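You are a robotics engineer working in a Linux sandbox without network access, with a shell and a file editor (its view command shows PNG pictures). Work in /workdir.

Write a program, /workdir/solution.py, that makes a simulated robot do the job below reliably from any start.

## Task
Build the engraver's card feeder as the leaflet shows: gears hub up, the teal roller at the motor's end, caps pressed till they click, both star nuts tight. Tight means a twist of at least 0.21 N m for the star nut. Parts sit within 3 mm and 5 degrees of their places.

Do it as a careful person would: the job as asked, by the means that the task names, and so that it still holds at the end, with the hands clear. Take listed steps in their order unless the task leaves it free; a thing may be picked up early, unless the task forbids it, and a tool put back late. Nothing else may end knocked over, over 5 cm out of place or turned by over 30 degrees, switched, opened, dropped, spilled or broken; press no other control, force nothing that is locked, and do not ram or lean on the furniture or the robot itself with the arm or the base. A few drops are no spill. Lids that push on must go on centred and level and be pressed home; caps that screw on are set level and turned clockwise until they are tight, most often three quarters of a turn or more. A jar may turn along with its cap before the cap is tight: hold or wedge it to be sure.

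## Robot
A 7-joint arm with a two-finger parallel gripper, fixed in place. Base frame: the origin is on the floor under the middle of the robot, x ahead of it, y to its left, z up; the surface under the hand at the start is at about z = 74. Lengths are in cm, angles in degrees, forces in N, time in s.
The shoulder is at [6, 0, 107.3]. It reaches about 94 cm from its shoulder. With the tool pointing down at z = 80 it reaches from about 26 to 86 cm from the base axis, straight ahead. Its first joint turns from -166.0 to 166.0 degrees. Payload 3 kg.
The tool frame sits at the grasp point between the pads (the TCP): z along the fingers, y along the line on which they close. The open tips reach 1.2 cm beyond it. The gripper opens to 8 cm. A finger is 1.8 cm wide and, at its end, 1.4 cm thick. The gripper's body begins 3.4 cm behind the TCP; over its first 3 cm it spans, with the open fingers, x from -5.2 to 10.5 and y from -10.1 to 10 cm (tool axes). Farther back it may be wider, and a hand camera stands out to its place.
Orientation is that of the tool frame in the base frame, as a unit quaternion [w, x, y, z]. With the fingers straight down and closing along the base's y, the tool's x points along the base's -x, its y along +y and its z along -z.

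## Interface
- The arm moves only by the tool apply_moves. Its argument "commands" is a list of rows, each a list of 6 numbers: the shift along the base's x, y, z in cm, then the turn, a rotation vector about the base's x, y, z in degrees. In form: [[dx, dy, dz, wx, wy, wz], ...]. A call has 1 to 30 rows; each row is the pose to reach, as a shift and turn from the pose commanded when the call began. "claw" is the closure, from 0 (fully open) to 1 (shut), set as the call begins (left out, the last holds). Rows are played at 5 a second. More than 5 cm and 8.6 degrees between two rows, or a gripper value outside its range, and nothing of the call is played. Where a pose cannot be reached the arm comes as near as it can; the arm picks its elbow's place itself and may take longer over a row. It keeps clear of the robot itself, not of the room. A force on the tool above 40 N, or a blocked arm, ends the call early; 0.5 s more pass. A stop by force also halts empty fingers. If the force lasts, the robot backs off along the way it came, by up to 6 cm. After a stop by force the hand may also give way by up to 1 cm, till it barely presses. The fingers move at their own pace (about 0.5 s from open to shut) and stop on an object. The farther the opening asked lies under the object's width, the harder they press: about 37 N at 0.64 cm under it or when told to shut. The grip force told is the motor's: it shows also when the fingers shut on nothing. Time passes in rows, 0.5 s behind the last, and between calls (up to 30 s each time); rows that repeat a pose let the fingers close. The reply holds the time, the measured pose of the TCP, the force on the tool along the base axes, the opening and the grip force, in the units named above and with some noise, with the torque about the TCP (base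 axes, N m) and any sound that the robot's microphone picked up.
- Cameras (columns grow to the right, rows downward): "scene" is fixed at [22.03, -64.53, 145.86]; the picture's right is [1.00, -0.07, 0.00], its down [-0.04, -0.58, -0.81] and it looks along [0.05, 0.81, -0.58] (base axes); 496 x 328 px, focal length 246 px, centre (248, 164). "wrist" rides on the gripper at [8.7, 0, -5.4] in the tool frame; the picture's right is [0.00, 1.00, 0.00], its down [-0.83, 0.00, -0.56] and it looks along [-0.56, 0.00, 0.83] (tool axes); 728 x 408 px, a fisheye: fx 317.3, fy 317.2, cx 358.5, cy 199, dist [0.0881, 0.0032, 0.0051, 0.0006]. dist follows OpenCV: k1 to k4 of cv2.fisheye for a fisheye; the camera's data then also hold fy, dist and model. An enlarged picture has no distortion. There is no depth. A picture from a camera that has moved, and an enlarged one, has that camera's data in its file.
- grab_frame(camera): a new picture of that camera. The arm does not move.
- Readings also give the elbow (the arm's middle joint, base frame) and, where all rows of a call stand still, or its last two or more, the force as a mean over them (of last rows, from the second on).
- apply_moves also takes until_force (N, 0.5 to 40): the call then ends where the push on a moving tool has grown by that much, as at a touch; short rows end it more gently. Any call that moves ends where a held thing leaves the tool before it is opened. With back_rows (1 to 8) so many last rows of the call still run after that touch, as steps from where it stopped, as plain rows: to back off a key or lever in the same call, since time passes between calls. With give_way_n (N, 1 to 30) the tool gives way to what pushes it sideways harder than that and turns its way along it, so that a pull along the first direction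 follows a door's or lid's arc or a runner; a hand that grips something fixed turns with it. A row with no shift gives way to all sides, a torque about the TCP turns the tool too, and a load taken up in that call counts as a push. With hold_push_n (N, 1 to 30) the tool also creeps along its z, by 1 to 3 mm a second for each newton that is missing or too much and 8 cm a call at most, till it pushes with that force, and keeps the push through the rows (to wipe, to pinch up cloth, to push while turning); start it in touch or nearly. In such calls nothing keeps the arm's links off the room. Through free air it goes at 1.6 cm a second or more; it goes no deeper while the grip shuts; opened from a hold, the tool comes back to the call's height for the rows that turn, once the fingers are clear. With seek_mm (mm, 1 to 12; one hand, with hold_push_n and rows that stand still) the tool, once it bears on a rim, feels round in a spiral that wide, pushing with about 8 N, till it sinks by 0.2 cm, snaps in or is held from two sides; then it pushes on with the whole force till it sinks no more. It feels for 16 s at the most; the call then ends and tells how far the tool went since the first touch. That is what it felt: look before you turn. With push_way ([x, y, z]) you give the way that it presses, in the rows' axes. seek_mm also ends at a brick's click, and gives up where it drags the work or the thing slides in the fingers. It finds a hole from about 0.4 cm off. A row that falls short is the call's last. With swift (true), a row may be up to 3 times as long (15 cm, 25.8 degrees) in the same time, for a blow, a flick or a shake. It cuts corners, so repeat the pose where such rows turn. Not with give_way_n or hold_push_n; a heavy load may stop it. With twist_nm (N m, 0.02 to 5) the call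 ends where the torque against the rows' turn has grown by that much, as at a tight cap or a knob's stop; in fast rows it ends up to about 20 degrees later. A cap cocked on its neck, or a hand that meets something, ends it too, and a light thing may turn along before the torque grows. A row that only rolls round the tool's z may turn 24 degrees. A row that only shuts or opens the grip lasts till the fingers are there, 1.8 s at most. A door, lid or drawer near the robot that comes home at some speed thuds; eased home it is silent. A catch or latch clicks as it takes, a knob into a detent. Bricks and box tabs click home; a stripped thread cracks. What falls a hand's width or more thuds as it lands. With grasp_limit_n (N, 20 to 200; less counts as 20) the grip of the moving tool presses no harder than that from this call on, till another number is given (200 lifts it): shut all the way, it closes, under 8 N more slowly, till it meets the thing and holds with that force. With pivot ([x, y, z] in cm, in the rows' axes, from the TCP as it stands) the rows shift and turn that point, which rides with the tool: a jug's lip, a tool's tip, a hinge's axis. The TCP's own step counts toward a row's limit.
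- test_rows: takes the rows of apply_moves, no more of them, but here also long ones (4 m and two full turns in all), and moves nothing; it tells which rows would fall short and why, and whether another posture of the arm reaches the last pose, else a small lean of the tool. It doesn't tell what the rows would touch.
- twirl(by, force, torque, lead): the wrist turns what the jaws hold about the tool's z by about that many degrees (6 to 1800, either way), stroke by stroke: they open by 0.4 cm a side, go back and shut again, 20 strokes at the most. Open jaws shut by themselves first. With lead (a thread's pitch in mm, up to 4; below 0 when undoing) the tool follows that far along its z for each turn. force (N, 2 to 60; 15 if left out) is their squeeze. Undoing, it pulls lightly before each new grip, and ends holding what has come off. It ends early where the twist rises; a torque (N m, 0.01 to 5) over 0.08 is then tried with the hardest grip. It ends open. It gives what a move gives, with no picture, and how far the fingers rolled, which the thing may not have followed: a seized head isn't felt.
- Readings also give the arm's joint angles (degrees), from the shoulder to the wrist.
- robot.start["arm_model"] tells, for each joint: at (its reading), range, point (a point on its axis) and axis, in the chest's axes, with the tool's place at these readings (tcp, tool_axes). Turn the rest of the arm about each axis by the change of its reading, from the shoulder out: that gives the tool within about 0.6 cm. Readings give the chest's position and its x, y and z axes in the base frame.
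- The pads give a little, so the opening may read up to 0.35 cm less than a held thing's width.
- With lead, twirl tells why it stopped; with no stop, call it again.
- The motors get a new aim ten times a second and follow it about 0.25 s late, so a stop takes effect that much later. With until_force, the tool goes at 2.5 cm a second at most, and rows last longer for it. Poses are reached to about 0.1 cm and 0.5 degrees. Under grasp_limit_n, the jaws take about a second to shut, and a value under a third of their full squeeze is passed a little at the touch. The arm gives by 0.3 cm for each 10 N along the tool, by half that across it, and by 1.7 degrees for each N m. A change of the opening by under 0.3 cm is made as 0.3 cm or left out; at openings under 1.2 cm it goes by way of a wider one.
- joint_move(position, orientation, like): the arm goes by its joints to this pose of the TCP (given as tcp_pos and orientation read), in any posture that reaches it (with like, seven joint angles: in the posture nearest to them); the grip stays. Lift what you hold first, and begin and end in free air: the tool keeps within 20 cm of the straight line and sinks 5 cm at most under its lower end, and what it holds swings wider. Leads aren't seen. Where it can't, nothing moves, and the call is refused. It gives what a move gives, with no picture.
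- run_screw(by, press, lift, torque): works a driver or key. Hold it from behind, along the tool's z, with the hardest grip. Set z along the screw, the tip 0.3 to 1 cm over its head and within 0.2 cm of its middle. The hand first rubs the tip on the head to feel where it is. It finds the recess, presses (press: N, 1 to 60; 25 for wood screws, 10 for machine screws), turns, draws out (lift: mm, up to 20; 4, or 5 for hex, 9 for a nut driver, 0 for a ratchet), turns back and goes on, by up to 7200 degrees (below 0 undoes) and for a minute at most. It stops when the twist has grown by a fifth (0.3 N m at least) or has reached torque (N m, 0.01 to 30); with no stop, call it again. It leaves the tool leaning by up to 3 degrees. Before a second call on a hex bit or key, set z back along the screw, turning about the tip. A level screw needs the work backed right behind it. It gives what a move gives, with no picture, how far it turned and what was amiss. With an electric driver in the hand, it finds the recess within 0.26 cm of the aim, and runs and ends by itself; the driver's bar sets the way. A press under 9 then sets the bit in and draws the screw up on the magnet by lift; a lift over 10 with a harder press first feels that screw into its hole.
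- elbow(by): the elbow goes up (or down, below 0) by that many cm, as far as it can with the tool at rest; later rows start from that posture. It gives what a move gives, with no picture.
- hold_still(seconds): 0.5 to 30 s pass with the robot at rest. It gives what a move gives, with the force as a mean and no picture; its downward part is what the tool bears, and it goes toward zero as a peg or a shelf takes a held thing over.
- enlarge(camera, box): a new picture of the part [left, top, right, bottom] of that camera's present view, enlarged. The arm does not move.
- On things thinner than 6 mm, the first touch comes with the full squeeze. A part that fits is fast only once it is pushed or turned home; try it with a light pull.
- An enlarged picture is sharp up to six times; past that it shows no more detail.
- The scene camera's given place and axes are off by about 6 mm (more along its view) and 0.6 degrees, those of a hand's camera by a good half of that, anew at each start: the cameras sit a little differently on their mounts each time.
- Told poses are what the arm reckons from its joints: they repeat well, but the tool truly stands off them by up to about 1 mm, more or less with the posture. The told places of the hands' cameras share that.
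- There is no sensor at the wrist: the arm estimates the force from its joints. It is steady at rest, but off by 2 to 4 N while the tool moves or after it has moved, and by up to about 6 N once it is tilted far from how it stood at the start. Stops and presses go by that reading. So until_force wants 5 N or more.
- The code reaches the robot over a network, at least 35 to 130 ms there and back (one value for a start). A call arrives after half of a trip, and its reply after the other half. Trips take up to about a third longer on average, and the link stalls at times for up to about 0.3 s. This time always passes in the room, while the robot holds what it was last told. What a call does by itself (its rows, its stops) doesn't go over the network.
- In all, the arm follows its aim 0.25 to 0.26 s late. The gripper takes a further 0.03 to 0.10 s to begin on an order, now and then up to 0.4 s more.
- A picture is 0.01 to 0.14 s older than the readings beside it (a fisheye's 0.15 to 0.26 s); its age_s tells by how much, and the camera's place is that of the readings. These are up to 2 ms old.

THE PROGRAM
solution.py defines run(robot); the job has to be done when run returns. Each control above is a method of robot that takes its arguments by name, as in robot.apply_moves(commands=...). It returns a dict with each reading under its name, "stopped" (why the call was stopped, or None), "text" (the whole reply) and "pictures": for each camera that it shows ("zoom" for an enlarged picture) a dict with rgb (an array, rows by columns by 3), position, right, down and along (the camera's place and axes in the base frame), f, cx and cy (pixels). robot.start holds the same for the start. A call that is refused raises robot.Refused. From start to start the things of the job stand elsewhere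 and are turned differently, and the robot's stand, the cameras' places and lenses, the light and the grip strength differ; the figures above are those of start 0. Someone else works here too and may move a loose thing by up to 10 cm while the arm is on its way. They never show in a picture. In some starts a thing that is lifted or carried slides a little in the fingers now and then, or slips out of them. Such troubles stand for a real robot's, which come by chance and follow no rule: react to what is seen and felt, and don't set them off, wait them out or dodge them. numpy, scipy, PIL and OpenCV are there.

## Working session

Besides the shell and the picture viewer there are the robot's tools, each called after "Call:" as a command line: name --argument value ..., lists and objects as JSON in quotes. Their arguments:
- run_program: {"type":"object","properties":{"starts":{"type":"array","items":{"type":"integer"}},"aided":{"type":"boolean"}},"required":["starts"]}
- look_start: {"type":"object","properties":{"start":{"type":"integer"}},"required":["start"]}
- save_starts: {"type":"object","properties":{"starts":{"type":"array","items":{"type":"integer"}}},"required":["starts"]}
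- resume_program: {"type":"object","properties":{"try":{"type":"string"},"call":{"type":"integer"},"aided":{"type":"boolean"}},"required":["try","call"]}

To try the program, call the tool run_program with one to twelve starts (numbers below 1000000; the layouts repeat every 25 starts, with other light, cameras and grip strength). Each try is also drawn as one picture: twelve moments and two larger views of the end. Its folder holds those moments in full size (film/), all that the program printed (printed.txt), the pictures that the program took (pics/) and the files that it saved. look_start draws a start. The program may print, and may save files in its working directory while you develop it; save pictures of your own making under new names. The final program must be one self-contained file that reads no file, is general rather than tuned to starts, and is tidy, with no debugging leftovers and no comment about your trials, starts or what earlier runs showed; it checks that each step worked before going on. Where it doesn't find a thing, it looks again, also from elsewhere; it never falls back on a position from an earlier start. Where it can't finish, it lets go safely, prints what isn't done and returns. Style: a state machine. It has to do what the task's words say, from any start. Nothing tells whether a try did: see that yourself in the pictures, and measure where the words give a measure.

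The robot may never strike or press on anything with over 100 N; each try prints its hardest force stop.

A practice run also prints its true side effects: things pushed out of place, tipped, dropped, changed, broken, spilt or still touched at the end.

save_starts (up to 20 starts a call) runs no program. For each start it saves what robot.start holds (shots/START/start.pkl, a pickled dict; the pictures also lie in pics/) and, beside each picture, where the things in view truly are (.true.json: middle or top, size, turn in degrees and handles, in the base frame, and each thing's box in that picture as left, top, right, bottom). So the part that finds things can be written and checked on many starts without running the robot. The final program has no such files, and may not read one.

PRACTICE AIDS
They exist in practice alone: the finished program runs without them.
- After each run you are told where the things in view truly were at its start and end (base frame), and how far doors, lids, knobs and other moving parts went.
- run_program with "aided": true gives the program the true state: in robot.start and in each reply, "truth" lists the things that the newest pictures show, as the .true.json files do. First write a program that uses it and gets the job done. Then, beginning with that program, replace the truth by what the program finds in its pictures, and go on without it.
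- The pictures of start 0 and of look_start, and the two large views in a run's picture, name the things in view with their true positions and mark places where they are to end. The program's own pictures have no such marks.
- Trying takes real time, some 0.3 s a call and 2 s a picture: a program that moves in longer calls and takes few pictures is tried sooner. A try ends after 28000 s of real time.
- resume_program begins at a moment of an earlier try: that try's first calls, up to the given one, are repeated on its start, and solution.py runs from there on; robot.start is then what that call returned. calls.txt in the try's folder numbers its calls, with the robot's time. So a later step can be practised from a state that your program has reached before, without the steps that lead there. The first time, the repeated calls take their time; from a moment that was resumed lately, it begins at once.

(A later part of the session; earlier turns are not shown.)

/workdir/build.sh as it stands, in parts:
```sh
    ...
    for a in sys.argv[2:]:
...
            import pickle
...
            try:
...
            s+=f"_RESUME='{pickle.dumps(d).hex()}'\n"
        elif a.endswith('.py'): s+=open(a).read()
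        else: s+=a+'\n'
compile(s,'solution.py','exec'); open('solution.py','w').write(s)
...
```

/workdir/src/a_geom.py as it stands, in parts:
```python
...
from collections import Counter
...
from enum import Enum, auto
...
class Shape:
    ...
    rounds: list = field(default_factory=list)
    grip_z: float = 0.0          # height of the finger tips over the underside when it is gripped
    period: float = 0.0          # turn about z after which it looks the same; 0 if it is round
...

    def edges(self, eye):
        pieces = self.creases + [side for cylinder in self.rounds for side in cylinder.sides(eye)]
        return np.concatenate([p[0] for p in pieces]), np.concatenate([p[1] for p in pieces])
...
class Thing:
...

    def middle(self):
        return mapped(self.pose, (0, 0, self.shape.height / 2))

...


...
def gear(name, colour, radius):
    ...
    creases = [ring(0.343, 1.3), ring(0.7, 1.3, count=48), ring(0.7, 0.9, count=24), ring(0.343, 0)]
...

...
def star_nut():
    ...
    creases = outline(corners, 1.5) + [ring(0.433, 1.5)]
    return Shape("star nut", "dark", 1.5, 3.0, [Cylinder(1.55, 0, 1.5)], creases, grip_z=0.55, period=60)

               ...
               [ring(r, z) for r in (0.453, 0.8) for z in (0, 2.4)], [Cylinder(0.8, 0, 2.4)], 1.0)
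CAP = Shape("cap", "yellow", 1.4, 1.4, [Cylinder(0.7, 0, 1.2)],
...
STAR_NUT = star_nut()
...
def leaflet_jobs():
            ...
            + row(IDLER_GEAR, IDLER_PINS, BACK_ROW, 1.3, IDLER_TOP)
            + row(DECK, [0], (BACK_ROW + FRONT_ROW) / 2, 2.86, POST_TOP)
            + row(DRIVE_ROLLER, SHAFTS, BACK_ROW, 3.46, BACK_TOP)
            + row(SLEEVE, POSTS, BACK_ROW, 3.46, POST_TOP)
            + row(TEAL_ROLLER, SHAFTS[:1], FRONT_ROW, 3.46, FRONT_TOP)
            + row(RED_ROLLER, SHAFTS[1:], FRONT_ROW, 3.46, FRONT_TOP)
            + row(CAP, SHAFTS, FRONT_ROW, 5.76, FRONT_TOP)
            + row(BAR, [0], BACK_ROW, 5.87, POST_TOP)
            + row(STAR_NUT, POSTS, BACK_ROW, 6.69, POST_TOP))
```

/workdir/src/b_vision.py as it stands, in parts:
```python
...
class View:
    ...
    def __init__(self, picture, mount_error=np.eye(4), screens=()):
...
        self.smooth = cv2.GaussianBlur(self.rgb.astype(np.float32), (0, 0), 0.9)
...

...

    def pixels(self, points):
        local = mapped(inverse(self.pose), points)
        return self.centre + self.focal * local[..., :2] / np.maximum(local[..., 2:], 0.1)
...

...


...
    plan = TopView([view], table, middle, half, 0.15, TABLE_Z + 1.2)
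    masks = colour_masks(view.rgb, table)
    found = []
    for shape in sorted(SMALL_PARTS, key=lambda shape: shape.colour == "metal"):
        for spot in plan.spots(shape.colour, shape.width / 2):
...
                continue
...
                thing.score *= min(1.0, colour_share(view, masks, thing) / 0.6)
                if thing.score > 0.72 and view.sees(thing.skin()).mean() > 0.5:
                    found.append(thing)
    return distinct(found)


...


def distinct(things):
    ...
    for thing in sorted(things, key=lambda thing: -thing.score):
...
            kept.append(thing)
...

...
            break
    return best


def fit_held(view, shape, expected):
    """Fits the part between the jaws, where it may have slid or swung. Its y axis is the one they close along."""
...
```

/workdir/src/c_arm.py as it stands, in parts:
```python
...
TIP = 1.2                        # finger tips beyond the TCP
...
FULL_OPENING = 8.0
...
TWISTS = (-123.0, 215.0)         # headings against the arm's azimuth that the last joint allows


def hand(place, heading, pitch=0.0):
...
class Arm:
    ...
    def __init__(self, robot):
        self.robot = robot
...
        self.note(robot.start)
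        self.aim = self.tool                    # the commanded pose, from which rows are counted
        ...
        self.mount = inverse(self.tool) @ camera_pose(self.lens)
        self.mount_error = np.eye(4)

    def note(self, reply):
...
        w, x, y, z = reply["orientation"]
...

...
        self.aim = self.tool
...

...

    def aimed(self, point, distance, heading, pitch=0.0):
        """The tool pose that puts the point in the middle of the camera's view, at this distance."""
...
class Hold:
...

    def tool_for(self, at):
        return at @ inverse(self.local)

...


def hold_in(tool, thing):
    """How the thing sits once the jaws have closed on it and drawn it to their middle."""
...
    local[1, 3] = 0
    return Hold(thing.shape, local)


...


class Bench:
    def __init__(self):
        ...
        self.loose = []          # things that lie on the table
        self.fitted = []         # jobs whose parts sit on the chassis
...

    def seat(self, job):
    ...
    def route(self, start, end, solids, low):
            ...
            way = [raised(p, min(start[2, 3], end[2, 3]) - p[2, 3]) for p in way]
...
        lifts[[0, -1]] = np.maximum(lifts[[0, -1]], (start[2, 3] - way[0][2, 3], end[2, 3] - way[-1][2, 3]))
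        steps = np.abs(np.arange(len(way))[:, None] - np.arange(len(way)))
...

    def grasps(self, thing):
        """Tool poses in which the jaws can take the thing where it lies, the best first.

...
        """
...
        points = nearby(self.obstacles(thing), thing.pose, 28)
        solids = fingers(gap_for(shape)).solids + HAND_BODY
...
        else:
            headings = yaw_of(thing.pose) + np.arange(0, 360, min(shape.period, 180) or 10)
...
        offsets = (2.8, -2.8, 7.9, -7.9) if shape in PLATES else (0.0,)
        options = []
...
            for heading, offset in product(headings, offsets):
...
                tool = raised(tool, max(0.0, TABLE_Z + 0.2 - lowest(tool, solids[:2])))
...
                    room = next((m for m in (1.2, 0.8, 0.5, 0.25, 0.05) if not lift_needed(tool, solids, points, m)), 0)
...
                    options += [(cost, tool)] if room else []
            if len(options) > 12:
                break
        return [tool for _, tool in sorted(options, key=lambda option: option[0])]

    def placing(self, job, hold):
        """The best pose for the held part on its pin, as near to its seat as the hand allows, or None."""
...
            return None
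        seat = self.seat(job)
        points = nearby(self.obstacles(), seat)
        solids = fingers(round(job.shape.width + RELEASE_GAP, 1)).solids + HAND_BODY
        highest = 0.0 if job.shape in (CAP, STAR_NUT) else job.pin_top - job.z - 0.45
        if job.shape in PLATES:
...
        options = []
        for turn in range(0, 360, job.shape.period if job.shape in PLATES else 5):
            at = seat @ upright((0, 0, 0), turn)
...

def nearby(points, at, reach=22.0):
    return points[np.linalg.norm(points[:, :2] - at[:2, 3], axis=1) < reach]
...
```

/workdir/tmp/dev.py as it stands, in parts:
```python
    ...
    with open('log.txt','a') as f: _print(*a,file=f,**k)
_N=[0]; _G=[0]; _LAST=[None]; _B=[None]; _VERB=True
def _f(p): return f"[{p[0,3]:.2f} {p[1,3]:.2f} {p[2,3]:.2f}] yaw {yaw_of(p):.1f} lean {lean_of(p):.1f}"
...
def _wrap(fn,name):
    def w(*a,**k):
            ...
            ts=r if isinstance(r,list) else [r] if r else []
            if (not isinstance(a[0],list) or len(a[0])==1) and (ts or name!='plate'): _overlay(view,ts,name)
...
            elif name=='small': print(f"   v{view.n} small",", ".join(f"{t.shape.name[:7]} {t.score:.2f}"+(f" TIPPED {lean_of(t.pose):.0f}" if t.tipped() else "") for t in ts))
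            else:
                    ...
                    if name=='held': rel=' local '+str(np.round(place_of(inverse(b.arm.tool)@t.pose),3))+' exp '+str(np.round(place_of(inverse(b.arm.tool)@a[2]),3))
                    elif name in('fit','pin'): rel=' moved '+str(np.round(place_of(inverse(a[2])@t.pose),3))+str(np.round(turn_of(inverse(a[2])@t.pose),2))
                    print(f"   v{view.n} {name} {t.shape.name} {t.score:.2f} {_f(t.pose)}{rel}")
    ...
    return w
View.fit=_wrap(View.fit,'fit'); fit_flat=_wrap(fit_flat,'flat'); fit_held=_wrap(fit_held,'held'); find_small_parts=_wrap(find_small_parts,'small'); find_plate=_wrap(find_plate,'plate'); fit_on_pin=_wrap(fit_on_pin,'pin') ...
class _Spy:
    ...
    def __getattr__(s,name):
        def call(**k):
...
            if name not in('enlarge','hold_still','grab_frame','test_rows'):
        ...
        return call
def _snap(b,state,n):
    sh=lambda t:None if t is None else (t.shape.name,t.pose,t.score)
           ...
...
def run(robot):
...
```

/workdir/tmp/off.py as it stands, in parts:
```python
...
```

```bash
cd /workdir
cp -r src tmp/src_v1
python3 - <<'E'
def edit(p,*pairs):
    s=open(p).read()
    for a,b in pairs:
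        assert s.count(a)==1,(p,a,s.count(a))
        s=s.replace(a,b)
    open(p,'w').write(s)
edit('src/a_geom.py',
("from dataclasses import dataclass, field","from dataclasses import dataclass, field, replace"),
('''    period: float = 0.0          # turn about z after which it looks the same; 0 if it is round
''','''    period: float = 0.0          # turn about z after which it looks the same; 0 if it is round
    reversible: bool = True      # either end may be up
    teeth: list = field(default_factory=list)    # edges that are smooth only in a coarse picture
'''),
('''    def middle(self):
        return mapped(self.pose, (0, 0, self.shape.height / 2))
''','''    def middle(self):
        return mapped(self.pose, (0, 0, self.shape.height / 2))

    def tipped(self):
        return lean_of(self.pose) > 45
'''),
('''    return Shape(name, colour, 1.3, 2 * radius, solids, creases, grip_z=0.25)''',
'''    teeth = [ring(radius + 0.03, z, count=48) for z in (0, 0.9)]
    return Shape(name, colour, 1.3, 2 * radius, solids, creases, grip_z=0.25, reversible=False, teeth=teeth)'''),
("grip_z=0.5, period=60","grip_z=0.55, period=60"),
('''CAP = Shape("cap", "yellow", 1.4, 1.4, [Cylinder(0.7, 0, 1.2)],
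            [ring(0.7, 0, count=48), ring(0.7, 1.2, count=48)], [Cylinder(0.7, 0, 1.2)], 0.35)''',
'''CAP = Shape("cap", "yellow", 1.4, 1.4, [Cylinder(0.7, 0, 1.2)],
            [ring(0.7, 0, count=48), ring(0.7, 1.2, count=48), ring(0.33, 0)], [Cylinder(0.7, 0, 1.2)], 0.35, reversible=False)'''),
("(BACK_ROW + FRONT_ROW) / 2, 2.8, POST_TOP)","(BACK_ROW + FRONT_ROW) / 2, 2.86, POST_TOP)"),
("row(DRIVE_ROLLER, SHAFTS, BACK_ROW, 3.4,","row(DRIVE_ROLLER, SHAFTS, BACK_ROW, 3.46,"),
("row(SLEEVE, POSTS, BACK_ROW, 3.4,","row(SLEEVE, POSTS, BACK_ROW, 3.46,"),
("SHAFTS[:1], FRONT_ROW, 3.4,","SHAFTS[:1], FRONT_ROW, 3.46,"),
("SHAFTS[1:], FRONT_ROW, 3.4,","SHAFTS[1:], FRONT_ROW, 3.46,"),
("FRONT_ROW, 5.7, FRONT_TOP","FRONT_ROW, 5.76, FRONT_TOP"),
("BACK_ROW, 5.8, POST_TOP","BACK_ROW, 5.87, POST_TOP"),
("BACK_ROW, 6.6, POST_TOP","BACK_ROW, 6.69, POST_TOP"),
('''    z: float
    pin_top: float
''','''    z: float
    pin_top: float

    def __str__(self):
        where = "at the motor's end" if self.x < 0 else "at the far end" if self.x > 0 else "in the middle"
        return self.shape.name if self.shape in PLATES else f"{self.shape.name} {where}"
'''),
)
edit('src/b_vision.py',
('''    def pixels(self, points):
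        local = mapped(inverse(self.pose), points)''','''    def coarse(self, point, scale):
        """The same view with at most so many pixels per cm at the point."""
        shrink = min(1.0, scale / self.scale(point))
        cx, cy = (self.centre + 0.5) * shrink - 0.5
        picture = dict(self.picture, f=self.focal * shrink, cx=cx, cy=cy,
                       rgb=cv2.resize(self.rgb, None, fx=shrink, fy=shrink, interpolation=cv2.INTER_AREA))
        return View(picture, inverse(self.told) @ self.pose, self.screens)

    def pixels(self, points):
        local = mapped(inverse(self.pose), points)'''),
('''        self.rgb = np.ascontiguousarray(picture["rgb"])''','''        self.picture, self.rgb = picture, np.ascontiguousarray(picture["rgb"])'''),
('''def find_small_parts(view, table, middle, half):
    plan = TopView([view], table, middle, half, 0.15, TABLE_Z + 1.2)
    masks = colour_masks(view.rgb, table)
    found = []
    for shape in sorted(SMALL_PARTS, key=lambda shape: shape.colour == "metal"):
        for spot in plan.spots(shape.colour, shape.width / 2):
            if all(apart(pose(spot), thing.pose) > 1.5 or thing.score < 0.9 for thing in found):
                thing = fit_standing(view, shape, spot)
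                thing.score *= min(1.0, colour_share(view, masks, thing) / 0.6)
                if thing.score > 0.72 and view.sees(thing.skin()).mean() > 0.5:
                    found.append(thing)
    return distinct(found)
''','''def fit_tipped(view, shape, place):
    """Fits a small part that lies on its side or on its head near this place."""
    model = replace(shape, creases=shape.creases + shape.teeth, rounds=shape.rounds or shape.solids[:1])
    view = view.coarse(place, 15 if shape.teeth else 30)
    about_middle = pose((0, 0, -shape.height / 2))
    lying = [upright((*place[:2], TABLE_Z + shape.width / 2), yaw) @ pose(turn=(0, 90, 0)) @ upright((0, 0, 0), spin) @ about_middle
             for yaw in range(0, 360, 10) for spin in np.arange(0, shape.period or 1, 20)]
    fits = [view.search(model, lying, LEVEL, 1.2, 0.15, (0.1, 0.3, 1, 8, 2, 10 if shape.period else 0.01), tries=4)]
    if not shape.reversible:
        inverted = pose((*place[:2], TABLE_Z + shape.height), (0, 180, 0))
        fits.append(view.search(model, [inverted], LEVEL, 1.0, 0.14, (1, 1, 0.1, 0.5, 0.5, 0.01), tries=1))
    return replace(max(fits, key=lambda thing: thing.score), shape=shape)


def find_small_parts(view, table, middle, half, maybe_tipped=None):
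    plan = TopView([view], table, middle, half, 0.15, TABLE_Z + 1.2)
    masks = colour_masks(view.rgb, table)
    found = []
    for shape in sorted(SMALL_PARTS, key=lambda shape: shape.colour == "metal"):
        for spot in plan.spots(shape.colour, shape.width / 2):
            if any(apart(pose(spot), thing.pose) < 1.5 and thing.score > 0.9 for thing in found):
                continue
            fits = [fit_standing(view, shape, spot)]
            if shape is maybe_tipped and (fits[0].score < 0.85 or shape is CAP):
                fits.append(fit_tipped(view, shape, spot))
            for thing in fits:
                thing.score *= min(1.0, colour_share(view, masks, thing) / 0.6)
                if thing.score > 0.72 and view.sees(thing.skin()).mean() > 0.5:
                    found.append(thing)
    return distinct(found)


def bare_spots(views, table):
    """Places within easy reach where the table is bare."""
    plan = TopView(views, table, SHOULDER, 66, 1.0, TABLE_Z)
    bare = cv2.erode(plan.masks["table"].astype(np.uint8), cv2.getStructuringElement(cv2.MORPH_ELLIPSE, (11, 11)))
    spots = [plan.place(*(3 * cell)) for cell in np.argwhere(bare[::3, ::3])]
    return [spot for spot in spots if 44 < radius_of(spot) < 64]
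'''),
("if all(apart(thing.pose, other.pose) > 1.5 for other in kept):","if all(np.linalg.norm((thing.middle() - other.middle())[:2]) > 1.4 for other in kept):"),
('''def fit_held(''','''def fit_on_pin(view, shape, seat, highest):
    """Fits a part that may sit anywhere on its pin, from its seat up to so far above it."""
    spread = (0.05, 0.05, 0.3, 8 if shape is DECK else 2, 2, 1 if shape in PLATES else 10 if shape.period else 0.01)
    turns = ([(droop, 0, 0) for droop in (0, 4, 8, 12)] if shape is DECK else
             [(0, 0, yaw) for yaw in range(0, 60, 10)] if shape is STAR_NUT else [(0, 0, 0)])
    pivot = pose((0, 1.3 if shape is DECK else 0, 0))
    best = Thing(shape, seat, 0.0)
    for lift in np.arange(0, highest, 0.25):
        fits = [view.fit(shape, raised(seat, lift) @ pivot @ pose(turn=turn) @ inverse(pivot), spread, 0.15) for turn in turns]
        fits = [fit for fit in fits if apart(fit.pose, seat) < 0.3]
        best = max([best] + fits, key=lambda thing: thing.score)
        if best.score > 0.75:
            break
    return best


def fit_held('''),
)
edit('src/c_arm.py',
("TWISTS = (-88.0, 182.0) ","TWISTS = (-123.0, 215.0)"),
('''        self.mount_error = np.eye(4)

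    def note(self, reply):''','''        self.mount_error = np.eye(4)

    def note(self, reply):
        if reply.get("heard"):
            self.sounds.append(reply["heard"])'''),
('''        self.robot = robot
        self.note(robot.start)''','''        self.robot = robot
        self.sounds = []
        self.note(robot.start)'''),
('''    def aimed(self''','''    def twirl(self, turns, lead):
        """Screws down what is between the jaws, and leaves them open. Tells whether the twist rose."""
        self.note(self.robot.twirl(by=360 * turns, force=20, torque=0.2, lead=lead))
        self.aim = self.tool
        return bool(self.reply["stopped"])

    def unwind(self):
        """Turns the last joint away from its limits."""
        angle = self.reply["joint angles"][-1]
        self.move(self.aim @ pose(turn=(0, 0, np.clip(angle, -150, 60) - angle)))

    def aimed(self'''),
('''    def tool_for(self, at):
        return at @ inverse(self.local)
''','''    def tool_for(self, at):
        return at @ inverse(self.local)

    def swing(self):
        """The pitch of the hand at which the part is upright."""
        swing = np.degrees(np.arctan2(self.local[0, 2], -self.local[2, 2]))
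        return wrapped(swing - 15, 180 if self.shape.reversible else 360) + 15


def hold_in(tool, thing):
    """How the thing sits once the jaws have closed on it and drawn it to their middle."""
    local = inverse(tool) @ thing.pose
    spin = np.degrees(np.arctan2(-local[1, 0], local[1, 1]))
    local = local @ upright((0, 0, 0), wrapped(spin, 180) if thing.shape in PLATES else spin)
    local[1, 3] = 0
    return Hold(thing.shape, local)


def awkwardness(tool):
    """Grows as the last joint nears its limits."""
    return ((twist_of(tool) - 40) / 200) ** 2 + max(0.0, abs(twist_of(tool) - 45) - 135) / 20
'''),
('''        self.fitted = []         # jobs whose parts sit on the chassis
''','''        self.fitted = []         # jobs whose parts sit on the chassis
        self.bare = []           # places where a part can be set down
'''),
('''        lifts = np.array([lift_needed(p, solids, nearby(points, p), 1.2, 0.55) for p in way])
''','''        lifts = np.array([max(lift_needed(p, solids, nearby(points, p), 1.2, 0.55), TABLE_Z + 1 - lowest(p, solids)) for p in way])
'''),
)
s=open('src/c_arm.py').read()
a=s.index("    def grasps(self, thing):"); b=s.index("def nearby(")
s=s[:a]+'''    def grasps(self, thing):
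        """Tool poses in which the jaws can take the thing where it lies, the best first.

        A tipped part is best taken with the hand pitched so that it can then be turned upright.
        """
        shape, tipped = thing.shape, thing.tipped()
        points = nearby(self.obstacles(thing), thing.pose, 28)
        solids = fingers(gap_for(shape)).solids + HAND_BODY
        if 45 < lean_of(thing.pose) < 135:
            headings = np.degrees(np.arctan2(thing.pose[1, 2], thing.pose[0, 2])) + np.array([0, 180])
        else:
            headings = yaw_of(thing.pose) + np.arange(0, 360, min(shape.period, 180) or 10)
        grip_z = (shape.solids[0].bottom + shape.solids[0].top) / 2 if tipped else shape.grip_z + PAD
        offsets = (2.8, -2.8, 7.9, -7.9) if shape in PLATES else (0.0,)
        options = []
        for pitch in (-28, -21, -14, -7, 0, 14, 28) if tipped else (0, -7, 7, -14, 14, -21, 21, -28, 28, 36):
            for heading, offset in product(headings, offsets):
                tool = hand(mapped(thing.pose, (offset, 0, grip_z)), heading, pitch) @ pose((0, 0, PAD - TIP))
                tool = raised(tool, max(0.0, TABLE_Z + 0.2 - lowest(tool, solids[:2])))
                if reachable(tool) and lowest(tool, HAND_BODY) > TABLE_Z + 0.6:
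                    room = next((m for m in (1.2, 0.8, 0.5, 0.25, 0.05) if not lift_needed(tool, solids, points, m)), 0)
                    swing = hold_in(tool, thing).swing()
                    cost = abs(swing - 15 * tipped) / (3 if tipped else 7) + abs(offset) / 3 + awkwardness(tool) - 2 * room
                    options += [(cost, tool)] if room else []
            if len(options) > 12:
                break
        return [tool for _, tool in sorted(options, key=lambda option: option[0])]

    def placing(self, job, hold):
        """The best pose for the held part on its pin, as near to its seat as the hand allows, or None."""
        if not -30 < hold.swing() < 40 or lean_of(hold.local) < 135 or job.shape is STAR_NUT and abs(hold.swing()) > 2.5:
            return None
        seat = self.seat(job)
        points = nearby(self.obstacles(), seat)
        solids = fingers(round(job.shape.width + RELEASE_GAP, 1)).solids + HAND_BODY
        highest = 0.0 if job.shape in (CAP, STAR_NUT) else job.pin_top - job.z - 0.45
        if job.shape in PLATES:
            highest = min(highest, BACK_TOP - job.z - 0.8)
        options = []
        for turn in range(0, 360, job.shape.period if job.shape in PLATES else 5):
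            at = seat @ upright((0, 0, 0), turn)
            tool = hold.tool_for(at)
            if reachable(tool) and reachable(raised(tool, 8)):
                for room in (0.6, 0.4, 0.25, 0.12):
                    lift = lift_needed(tool, solids, points, room)
                    options += [(0.3 * lift + 0.25 / room + awkwardness(tool), raised(at, lift))] if lift <= highest else []
        return min(options, key=lambda option: option[0])[1] if options else None

    def over(self, point, opening, heading):
        """An upright tool pose with the finger tips at the point, with room around it and near this heading."""
        points = nearby(self.obstacles(), pose(point))
        solids = fingers(opening).solids + HAND_BODY

        def cost(tool):
            turn = abs(wrapped(heading_of(tool) - heading))
            return 20 * lift_needed(tool, solids, points, 0.5, 0.0) + 3 * awkwardness(tool) + turn / 200

        return min((hand(point + (0, 0, TIP), heading + turn) for turn in range(0, 360, 10)), key=cost)

    def parking(self, hold, near):
        """A tool pose that sets the held part down on bare table, or None.

        The part is stood upright if the hand can be pitched so far, and else laid on its side.
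        """
        solids = fingers(gap_for(hold.shape)).solids + HAND_BODY

        def fall(pitch):
            tool = hand((0, 0, 0), 0, pitch)
            return max(0.0, mapped(tool @ hold.local, hold.shape.skin)[:, 2].min() - lowest(tool, solids) + 0.15)

        def cost(pitch):
            tilt = abs(hold.swing() - pitch)
            return min(tilt / 25, 1.5 + abs(tilt - 90) / 10) + 2 * fall(pitch)

        pitch = min(range(-30, 62), key=cost)
        points = self.obstacles()
        for room, spot in product((6.0, 2.0), sorted(self.bare, key=lambda spot: np.linalg.norm(spot - near))):
            for twist in (90, -70, 45, -35, 0):
                tool = hand((0, 0, 0), azimuth_of(spot) + twist, pitch)
                part = Thing(hold.shape, tool @ hold.local)
                tool = shifted(tool, spot - (*part.middle()[:2], part.skin()[:, 2].min() - fall(pitch) - 0.05))
                around = nearby(points, tool, 35)
                if not lift_needed(tool, hold.solids(), around, room, room) and not lift_needed(tool, solids, around, 2.0, 2.0):
                    return tool
        return None


'''+s[b:]
s=s.replace("RELEASE_GAP = 0.6\n\n\n","").replace("FULL_OPENING = 8.0\n","PAD = 0.45                       # from the tips to where the pads bear on a part\nFULL_OPENING = 8.0\nRELEASE_GAP = 0.6                # by which the jaws open to let go among the pins\n")
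open('src/c_arm.py','w').write(s)
E
cat > src/d_main.py <<'E'
# ---------------------------------------------------------------- the job

CARRY_HEIGHT = 3.0       # of a carried part over the table
SURVEY_Z = 113.0
WORK_AREA = np.array([35.0, 15.0]), 72.0     # middle and half width
NUT_LEAD = 1.25          # mm
PATIENCE = 12            # visits to one state for one part


class State(Enum):
    SURVEY = auto()      # find the chassis and the leaflet
    CALIBRATE = auto()   # find the camera's error on its mount, then the loose parts
    CHOOSE = auto()      # pick the part for the next step of the leaflet
    SEARCH = auto()      # look for a part that is not where it was
    LOCATE = auto()      # look at the part from close by
    GRASP = auto()
    CARRY = auto()
    SET_DOWN = auto()    # put the part back on the table, upright, to take it anew
    ALIGN = auto()       # measure the chassis and the held part from over the pin
    THREAD = auto()      # lower the part onto its pin
    SCREW = auto()       # run a star nut down its thread
    RELEASE = auto()
    CHECK = auto()       # see how the part sits
    PRESS = auto()       # click a cap home, or push down a part that sticks
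    TIGHTEN = auto()     # give a star nut its last twist
    FINISH = auto()


class Builder:
    def __init__(self, robot):
        self.arm, self.bench = Arm(robot), Bench()
        self.todo = leaflet_jobs()
        self.views = []                          # of the last sweep over the table
        self.part = None                         # the part in work, as it was last seen
        self.hold = self.target = None           # its pose in the hand, and where that is to take it
        self.last_place = None                   # where a missing part was last known to be
        self.yaw_before_twist = None
        self.visits = Counter()                  # to each state, since the last part was fitted

    @property
    def job(self):
        return self.todo[0]

    def run(self):
        state = State.SURVEY
        while state is not State.FINISH:
            state = self.step(state)
        self.finish()

    def step(self, state):
        self.visits[state] += 1
        if self.visits[state] > PATIENCE:
            print(f"Giving up: the step '{state.name.lower()}' keeps failing.")
            return State.FINISH
        try:
            return getattr(self, state.name.lower())()
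        except self.arm.robot.Refused:
            return state

    # ---- moving and looking

    def travel(self, target, opening=None):
        """Takes the tool to the target, over whatever is in the way. Tells whether it got there."""
        arm = self.arm
        solids = fingers(round(max(opening or 0, arm.opening), 1)).solids + HAND_BODY + (self.hold.solids() if self.hold else [])
        options = {} if opening is None else {"claw": 1 - opening / FULL_OPENING}
        for _ in range(2):
            corners = self.bench.route(arm.aim, target, solids, low=self.hold is not None)
            if arm.follow(in_steps(corners, 2.2 if self.hold else 4.5), **options):
                return True
            if self.hold and arm.opening < self.hold.shape.width - 0.6:
                break
            self.rise_to(arm.tool[2, 3] + 2)
        return False

    def rise_to(self, z):
        if z > self.arm.aim[2, 3]:
            self.arm.move(raised(self.arm.aim, z - self.arm.aim[2, 3]), 1.5 if self.hold else 3.0)

    def rise_over_chassis(self):
        self.rise_to(TABLE_Z + POST_TOP + 1.7 + TIP)

    def sweep(self, offset):
        azimuths = np.arange(-45, 106, 30) + offset
        if azimuth_of(place_of(self.arm.tool)) > azimuths.mean():
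            azimuths = azimuths[::-1]
        self.rise_to(SURVEY_Z - 10)
        self.views = []
        for azimuth in azimuths:
            self.travel(hand(polar(48, azimuth, SURVEY_Z), azimuth), FULL_OPENING)
            self.views.append(self.arm.look([polar(35, azimuth, TABLE_Z), polar(93, azimuth, TABLE_Z)]))

    def take_stock(self, views, middle, half, maybe_tipped=None):
        """Puts what these views show in place of what was thought to lie there, and gives what they show."""
        bench, table = self.bench, table_colour(views)
        found = []
        for view in views:
            view.screens += bench.fixtures() + bench.on_chassis()
            area = (middle, half) if len(views) == 1 else (mapped(view.pose, (0, 0, 52)), 38)
            found += find_small_parts(view, table, *area, maybe_tipped)
        wanted = [job.shape for job in self.todo]
        plates = [find_plate(views, table, shape, middle, half + 10) for shape in PLATES if shape in wanted]
        found = distinct(found) + [thing for thing in plates if thing]

        def outdated(thing):
            if thing.shape in PLATES:
                return any(other.shape is thing.shape for other in found)
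            in_area = np.abs(thing.pose[:2, 3] - middle[:2]).max() < half - 3
            in_view = in_area and any(view.sees(thing.skin()).mean() > 0.9 for view in views)
            return in_view or any(apart(thing.pose, other.pose) < 1.5 for other in found)

        bench.loose = [thing for thing in bench.loose if not outdated(thing)] + found
        return found

    def still_holding(self):
        if self.arm.opening > self.job.shape.width - 0.6:
            return True
        self.hold, self.last_place = None, place_of(self.arm.tool)
        return False

    def measure_chassis(self, screens=()):
        """Updates the chassis' pose from where the hand is. Tells whether it was seen well."""
        bench = self.bench
        view = self.arm.look(bench.chassis.skin(), bench.on_chassis() + list(screens))
        level = upright((*bench.chassis.pose[:2, 3], TABLE_Z), yaw_of(bench.chassis.pose))
        spread = (1, 1, 0.05, 0.1, 0.1, 3)
        fit = view.fit(CHASSIS, level, spread, 0.15)
        if fit.score < 0.6:
            fit = fit_flat(view, CHASSIS, level, spread)
        if fit.score >= 0.6:
            bench.chassis.pose = fit.pose
        return fit.score >= 0.6

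    def find_chassis_again(self):
        bench, arm = self.bench, self.arm
        middle = place_of(bench.chassis.pose)
        self.travel(arm.aimed(middle, 36, azimuth_of(middle), 15))
        view = arm.look(middle + ring(24, 0)[0], [bench.leaflet] if bench.leaflet else [])
        spot = spot_chassis([view], table_colour([view]), middle, 26)
        if spot:
            bench.chassis.pose = spot.pose
            self.measure_chassis()

    # ---- finding the way about

    def survey(self):
        self.sweep((0, -12, 12)[(self.visits[State.SURVEY] - 1) % 3])
        bench, table = self.bench, table_colour(self.views)
        bench.chassis = spot_chassis(self.views, table, *WORK_AREA)
        if bench.chassis is None:
            return State.SURVEY
        middle = place_of(bench.chassis.pose)
        bench.leaflet = spot_leaflet(self.views, table, middle, azimuth_of(middle))
        return State.CALIBRATE if bench.leaflet or self.visits[State.SURVEY] > 2 else State.SURVEY

    def calibrate(self):
        bench, arm = self.bench, self.arm
        views, fits = [], []
        for twist, pitch in ((-60, 10), (0, 28), (70, 10), (150, 20)):
            middle = mapped(bench.chassis.pose, (0, 0, 2.5))
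            self.travel(arm.aimed(middle, 30, azimuth_of(middle) + twist, pitch))
            view = arm.look(bench.chassis.skin())
            fit = fit_flat(view, CHASSIS, bench.chassis.pose, (1, 1, 0.5, 0.5, 0.5, 5))
            if fit.score > 0.7:
                views.append(view)
                fits.append(fit)
        if len(fits) < 3:
            return State.SURVEY
        arm.mount_error, bench.chassis.pose = solve_mount_error(views, fits)
        for view in self.views:
            view.pose = view.told @ arm.mount_error
        self.take_stock(self.views, *WORK_AREA)
        bench.bare = bare_spots(self.views, table_colour(self.views))
        plates = [thing for shape in PLATES for thing in bench.loose if thing.shape is shape]
        if len(plates) == 2:
            side = np.sign(mapped(inverse(plates[0].pose), place_of(plates[1].pose))[1])
            bench.rest = Thing(REST, upright((*plates[0].pose[:2, 3], TABLE_Z), yaw_of(plates[0].pose) + 90 - 90 * side))
        return State.CHOOSE

    # ---- fetching a part

    def choose(self):
        if not self.todo:
            return State.FINISH
        parts = [thing for thing in self.bench.loose if thing.shape is self.job.shape]
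        parts.sort(key=lambda thing: (thing.tipped(), apart(thing.pose, self.bench.chassis.pose)))
        self.part = next((thing for thing in parts if self.bench.grasps(thing)), None)
        return State.LOCATE if self.part else State.SEARCH

    def search(self):
        arm, shape = self.arm, self.job.shape
        if self.last_place is None:
            self.sweep((12, -12, 0)[self.visits[State.SEARCH] % 3])
            self.take_stock(self.views, *WORK_AREA, shape)
        else:
            middle, self.last_place = np.r_[self.last_place[:2], TABLE_Z], None
            self.rise_over_chassis()
            self.travel(arm.aimed(middle, 34, azimuth_of(middle), 10), FULL_OPENING)
            self.take_stock([arm.look(middle + ring(22, 0)[0])], middle, 22, shape)
        return State.CHOOSE

    def locate(self):
        bench, shape, middle = self.bench, self.job.shape, self.part.middle()
        grasps = bench.grasps(self.part)
        if not grasps:
            return State.CHOOSE
        height, half = (17, 13) if shape in PLATES else (8, 6)
        self.travel(raised(grasps[0], height), FULL_OPENING)
        found = self.take_stock([self.arm.look(middle + ring(half, 0)[0])], middle, half + 3, shape)
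        bench.loose = [thing for thing in bench.loose if thing is not self.part]
        found = [thing for thing in found if thing.shape is shape]
        if not found:
            self.last_place = middle
            return State.SEARCH
        self.part = min(found, key=lambda thing: apart(thing.pose, self.part.pose))
        return State.GRASP if np.linalg.norm(self.part.middle() - middle) < 3 else State.LOCATE

    def grasp(self):
        bench, arm, shape = self.bench, self.arm, self.job.shape
        grasps = bench.grasps(self.part)
        if not grasps:
            return State.CHOOSE
        grasp = next((g for g in grasps[:8] if bench.placing(self.job, hold_in(g, self.part)) is not None), grasps[0])
        if self.travel(raised(grasp, CARRY_HEIGHT), gap_for(shape)) and arm.move(grasp, 0.8, until_force=12):
            arm.jaws(0)
            if -0.4 < arm.opening - shape.width < 0.25:
                self.hold = hold_in(arm.tool, self.part)
                bench.loose.remove(self.part)
                self.rise_to(arm.aim[2, 3] + CARRY_HEIGHT)
                return State.CARRY
            arm.jaws(gap_for(shape))
        self.rise_to(grasp[2, 3] + CARRY_HEIGHT)
        return State.LOCATE

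    def hover(self):
        """The tool pose that holds the part over its pin and over all the others."""
        z = self.bench.chassis.pose[2, 3] + max(self.job.pin_top + 1.8, POST_TOP + 0.8)
        return self.hold.tool_for(raised(self.target, z - self.target[2, 3]))

    def carry(self):
        if not self.still_holding():
            return State.SEARCH
        self.target = self.bench.placing(self.job, self.hold)
        if self.target is None:
            return State.SET_DOWN
        tool = self.hover()
        if self.job.shape in PLATES:
            tool = raised(tool @ pose((0, 7, 0)), 3)
        self.travel(tool)
        return State.ALIGN if self.still_holding() else State.SEARCH

    def set_down(self):
        bench, arm, hold = self.bench, self.arm, self.hold
        tool = bench.parking(hold, place_of(arm.tool))
        if tool is None:
            return State.FINISH
        arrived = self.travel(raised(tool, CARRY_HEIGHT))
        if not self.still_holding():
            return State.SEARCH
        if not arrived:
            return State.SET_DOWN
        arm.move(tool, 0.4, until_force=6)
        arm.jaws(gap_for(hold.shape))
        middle = Thing(hold.shape, arm.tool @ hold.local).middle()
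        self.hold, self.last_place = None, middle
        self.rise_to(arm.aim[2, 3] + CARRY_HEIGHT + 1)
        return State.SEARCH

    # ---- fitting it

    def align(self):
        bench, arm, job = self.bench, self.arm, self.job
        held = Thing(job.shape, arm.tool @ self.hold.local)
        chassis_seen = self.measure_chassis([held])
        held = fit_held(arm.look(held.skin()), job.shape, arm.tool @ self.hold.local)
        if not self.still_holding():
            return State.SEARCH
        if held.score < 0.55:
            return State.CARRY if self.visits[State.ALIGN] % 2 else State.SET_DOWN
        self.hold.local = inverse(arm.tool) @ held.pose
        if not chassis_seen:
            self.find_chassis_again()
            return State.CARRY
        self.target = bench.placing(job, self.hold)
        if self.target is None:
            return State.SET_DOWN
        turned = np.linalg.norm(step_to(arm.tool, self.hover())[3:]) > 20
        return State.CARRY if turned and self.visits[State.ALIGN] < 4 else State.THREAD

    def thread(self):
        arm, job = self.arm, self.job
        end = self.hold.tool_for(self.target)
        at_tip = raised(end, self.bench.chassis.pose[2, 3] + job.pin_top - self.target[2, 3])
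        entered = False
        if self.travel(self.hover()) and arm.move(raised(at_tip, 0.4), 1.5, until_force=12):
            entered = any(arm.move(raised(at_tip, -0.45), 0.15, until_force=8) for _ in range(2))
        if not self.still_holding():
            return State.SEARCH
        if not entered:
            self.rise_to(self.hover()[2, 3])
            return State.CARRY
        arm.sounds.clear()
        arm.move(raised(end, 0.1), 0.15 if job.shape in (CAP, STAR_NUT) else 0.4, until_force=8)
        self.part = Thing(job.shape, arm.tool @ self.hold.local)
        self.yaw_before_twist = None
        return State.SCREW if job.shape is STAR_NUT else State.RELEASE

    def screw(self):
        bench, arm = self.bench, self.arm
        if self.hold is None:
            grasp = bench.over(mapped(self.part.pose, (0, 0, STAR_NUT.grip_z)), gap_for(STAR_NUT), heading_of(arm.tool))
            self.travel(raised(grasp, 2), gap_for(STAR_NUT))
            arm.move(grasp, 0.4, until_force=10)
        self.hold = self.yaw_before_twist = None
        turns = max(0.0, self.part.pose[2, 3] - bench.seat(self.job)[2, 3]) * 10 / NUT_LEAD + 1
        while turns > 0.02 and not arm.twirl(min(turns, 3), NUT_LEAD):
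            turns -= 3
        self.rise_over_chassis()
        arm.unwind()
        return State.CHECK

    def release(self):
        self.arm.jaws(self.job.shape.width + RELEASE_GAP)
        self.hold = None
        self.rise_over_chassis()
        return State.CHECK

    def look_at_seat(self):
        """The part as it sits on its pin, or None if it is not seen there from any of three sides."""
        bench, arm, job = self.bench, self.arm, self.job
        for attempt in range(3):
            if attempt:
                point = np.r_[bench.seat(job)[:2, 3], TABLE_Z + POST_TOP + 4]
                self.travel(bench.over(point, FULL_OPENING, heading_of(arm.tool) + 100), FULL_OPENING)
                self.measure_chassis()
            seat = bench.seat(job)
            view = arm.look(np.r_[Thing(job.shape, seat).skin(), mapped(seat, ring(3, 1)[0])], bench.on_chassis() + [bench.chassis])
            fit = fit_on_pin(view, job.shape, seat, job.pin_top - job.z)
            if fit.score > 0.55:
                return fit
        return None

    def check(self):
        bench, arm, job = self.bench, self.arm, self.job
        arm.jaws(FULL_OPENING)
        self.part = self.look_at_seat()
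        if self.part is None:
            self.last_place = place_of(bench.seat(job))
            return State.SEARCH
        proud = self.part.pose[2, 3] - bench.seat(job)[2, 3] > 0.22
        if job.shape is STAR_NUT:
            if self.yaw_before_twist is None:
                return State.SCREW if proud else State.TIGHTEN
            followed = wrapped(self.yaw_before_twist - yaw_of(self.part.pose) - 20, 60) + 20
            if followed > 3:
                return State.SCREW if followed > 32 else State.TIGHTEN
        elif proud or job.shape is CAP and "snap" not in arm.sounds and self.visits[State.PRESS] < 3:
            return State.PRESS
        bench.fitted.append(self.todo.pop(0))
        self.visits.clear()
        return State.CHOOSE

    def touch_top(self, opening, offset=0.0):
        """Brings the finger tips down on the part in work."""
        arm = self.arm
        tool = self.bench.over(mapped(self.part.pose, (offset, 0, self.part.shape.height)), opening, heading_of(arm.tool))
        arm.jaws(opening)
        self.travel(raised(tool, 1.5))
        arm.move(raised(tool, 0.3), 0.6, until_force=8)
        return tool

    def press(self):
        shape = self.job.shape
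        if shape is CAP:
            tool = self.touch_top(0.0)
            self.arm.move(raised(tool, -1.8), 0.1, until_force=28 if self.visits[State.PRESS] == 1 else 33)
        else:
            tool = self.touch_top(0.0, 2.8 * (-1) ** self.visits[State.PRESS]) if shape in PLATES else self.touch_top(1.1)
            self.arm.move(raised(tool, self.bench.seat(self.job)[2, 3] - self.part.pose[2, 3] - 0.2), 0.2, until_force=10)
        self.rise_over_chassis()
        return State.CHECK

    def tighten(self):
        """Turns the tips on the nut's top under 30 N. They slide at about 0.3 N m, more than a weak grip holds."""
        arm = self.arm
        tool = self.touch_top(1.6)
        arm.move(raised(tool, -0.8), 0.15, until_force=8)
        arm.follow([arm.aim] * 8, hold_push_n=30)
        arm.follow(in_steps([arm.aim, arm.aim @ pose(turn=(0, 0, 40))], 1, 2.0), hold_push_n=30)
        if arm.reply["contact_force"][2] > 22:
            self.yaw_before_twist = yaw_of(self.part.pose)
        arm.aim = arm.tool
        self.rise_over_chassis()
        return State.CHECK

    def finish(self):
        if self.hold and self.still_holding():
            self.set_down()
        if self.hold:
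            self.arm.jaws(FULL_OPENING)
        self.rise_to(TABLE_Z + 20)
        print("Not done: " + ", ".join(map(str, self.todo)) + "." if self.todo else "The card feeder is built.")


def run(robot):
    Builder(robot).run()
E
python3 - <<'E'
p='/workdir/tmp/dev.py'; s=open(p).read()
s=s[:s.index("def _snap(")]
s=s.replace("find_plate=_wrap(find_plate,'plate')","find_plate=_wrap(find_plate,'plate'); fit_on_pin=_wrap(fit_on_pin,'pin'); spot_leaflet=_wrap(spot_leaflet,'leaflet')")
s=s.replace("elif name=='fit': rel=","elif name in('fit','pin'): rel=").replace('''f"{t.shape.name[:7]} {t.score:.2f}" for t in ts''','''f"{t.shape.name[:7]} {t.score:.2f}"+(f" TIPPED {lean_of(t.pose):.0f}" if t.tipped() else "") for t in ts''')
s=s.replace("if not isinstance(a[0],list) or len(a[0])==1: _overlay","if (not isinstance(a[0],list) or len(a[0])==1) and (ts or name!='plate'): _overlay")
s=s.replace("if name=='small' and len(ts)>4: pass","if name=='small' and len(ts)>4 and not any(t.tipped() for t in ts): pass")
s+='''def _snap(b,state,n):
    sh=lambda t:None if t is None else (t.shape.name,t.pose,t.score)
    d=dict(state=state.name,call=n,mount=b.arm.mount,err=b.arm.mount_error,lens={k:v for k,v in b.arm.lens.items() if k!='rgb'},chassis=sh(b.bench.chassis),leaflet=sh(b.bench.leaflet),rest=sh(b.bench.rest),loose=[sh(t) for t in b.bench.loose],done=len(b.bench.fitted),n=_N[0],
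           bare=b.bench.bare,part=sh(b.part),hold=b.hold and b.hold.local,target=b.target,last=b.last_place,aim=b.arm.aim,sounds=list(b.arm.sounds),ybt=b.yaw_before_twist)
    with open('snaps.pkl','ab') as f: _pk.dump(d,f)
_HOOK=lambda b:None; _EACH=lambda b,state:state; _RESUME=None; _STOP=99
def run(robot):
    spy=_Spy(robot); state=State.SURVEY; t0=_time.time()
    if _RESUME:
        d=_pk.loads(bytes.fromhex(_RESUME)); S={s.name:s for s in (*SMALL_PARTS,*PLATES,CHASSIS,REST,LEAFLET)}
        un=lambda t:None if t is None else Thing(S[t[0]],t[1],t[2])
        spy.start=dict(robot.start,pictures={'wrist':dict(d['lens'],rgb=np.zeros((408,728,3)))}); spy.n=d['call']; _N[0]=d['n']
    b=Builder(spy); _B[0]=b
    if _RESUME:
        b.arm.mount=d['mount']; b.arm.mount_error=d['err']; b.bench.chassis=un(d['chassis']); b.bench.leaflet=un(d['leaflet']); b.bench.rest=un(d['rest']); b.bench.loose=[un(t) for t in d['loose']]
        b.bench.fitted=b.todo[:d['done']]; b.todo=b.todo[d['done']:]; state=State[d['state']]
        b.bench.bare=d['bare']; b.part=un(d['part']); b.target=d['target']; b.last_place=d['last']; b.arm.aim=d['aim']; b.arm.sounds=d['sounds']; b.yaw_before_twist=d['ybt']
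        b.hold=None if d['hold'] is None else Hold(b.job.shape,d['hold'])
        b.part=next((t for t in b.bench.loose if b.part and np.allclose(t.pose,b.part.pose)),b.part)
        state=_HOOK(b) or state
    trail=[]
    while state is not State.FINISH:
        state=_EACH(b,state)
        if state is State.FINISH: break
        _snap(b,state,spy.n)
        if state is State.CHOOSE and len(b.bench.fitted)>=_STOP: break
        print(f"{state.name} {b.job if b.todo and state is State.CHOOSE else ''} c{spy.n}")
        prev=state; done=len(b.bench.fitted); trail.append(state.name[:3] if state.name not in('SEARCH','SET_DOWN') else f"{state.name}@{spy.n}")
        try: state=b.step(state)
        except Exception:
            import traceback; print(traceback.format_exc()); print('## CRASH',' '.join(trail)); return
        if len(b.bench.fitted)>done:
            t=' '.join(trail); trail=[]
            for nominal in ('SUR CAL ','CHO LOC GRA CAR ALI THR REL CHE PRE CHE','CHO LOC GRA CAR ALI THR REL CHE','CHO LOC GRA CAR ALI THR SCR CHE TIG CHE TIG CHE'):
                if t.startswith(nominal) and (nominal[0]=='S' or t==nominal and ('PRE' not in t or b.bench.fitted[-1].shape is CAP)): t=t[len(nominal):]
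            if t: print('##',done+1,b.bench.fitted[-1].shape.name,f'c{spy.n}:',t)
        if prev is State.CALIBRATE and state is State.CHOOSE:
            print('mount',np.round(place_of(b.arm.mount_error),3),np.round(turn_of(b.arm.mount_error),3),'chassis',_f(b.bench.chassis.pose),'leaflet',b.bench.leaflet and (_f(b.bench.leaflet.pose),b.bench.leaflet.score),'bare',len(b.bench.bare))
            print('loose',len(b.bench.loose),[(t.shape.name,np.round(place_of(t.pose),1).tolist()) for t in b.bench.loose])
            if len(b.bench.loose)!=20 or not b.bench.leaflet: print('## survey',len(b.bench.loose),'leaflet',bool(b.bench.leaflet))
    if _STOP==99: b.finish()
    print('## END done',len(b.bench.fitted),'calls',spy.n,'real',round(_time.time()-t0),'grip',_G[0],' '.join(trail))
'''
s=s.replace("r=getattr(s.r,name)(**k); s.n+=1","r=getattr(s.r,name)(**k); s.n+=1; _G[0]=max(_G[0],r.get('grip_force',0))").replace("_N=[0];","_N=[0]; _G=[0];")
open(p,'w').write(s)
p='/workdir/build.sh'; s=open(p).read()
s=s.replace("""        if a.endswith('.pkl'): s+=f"_RESUME='{open(a,'rb').read().hex()}'\\n"
""","""        if '@' in a and '=' not in a:
            import pickle
            run,call=a.split('@'); f=open(f'runs/{run}/snaps.pkl','rb'); ds=[]
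            try:
                while True: ds.append(pickle.load(f))
            except EOFError: pass
            d=[d for d in ds if d['call']==int(call)][0]; print('resume at',d['state'],d['call'],'done',d['done'])
            s+=f"_RESUME='{pickle.dumps(d).hex()}'\\n"
""")
open(p,'w').write(s)
p='/workdir/tmp/off.py'; s=open(p).read()
s+='''def snaps(run):
    f=open(f'/workdir/runs/{run}/snaps.pkl','rb'); ds=[]
    try:
        while True: ds.append(pickle.load(f))
    except EOFError: return ds
SH={s.name:s for s in (*SMALL_PARTS,*PLATES,CHASSIS,REST,LEAFLET)}
def un(t): return None if t is None else Thing(SH[t[0]],t[1],t[2])
def bench_of(d):
    b=Bench(); b.chassis=un(d['chassis']); b.leaflet=un(d['leaflet']); b.rest=un(d['rest']); b.loose=[un(t) for t in d['loose']]; b.fitted=leaflet_jobs()[:d['done']]; b.bare=d['bare']; return b
'''
open(p,'w').write(s)
E
./build.sh dev; python3 -c "import solution"
```

```text
(no output)
```

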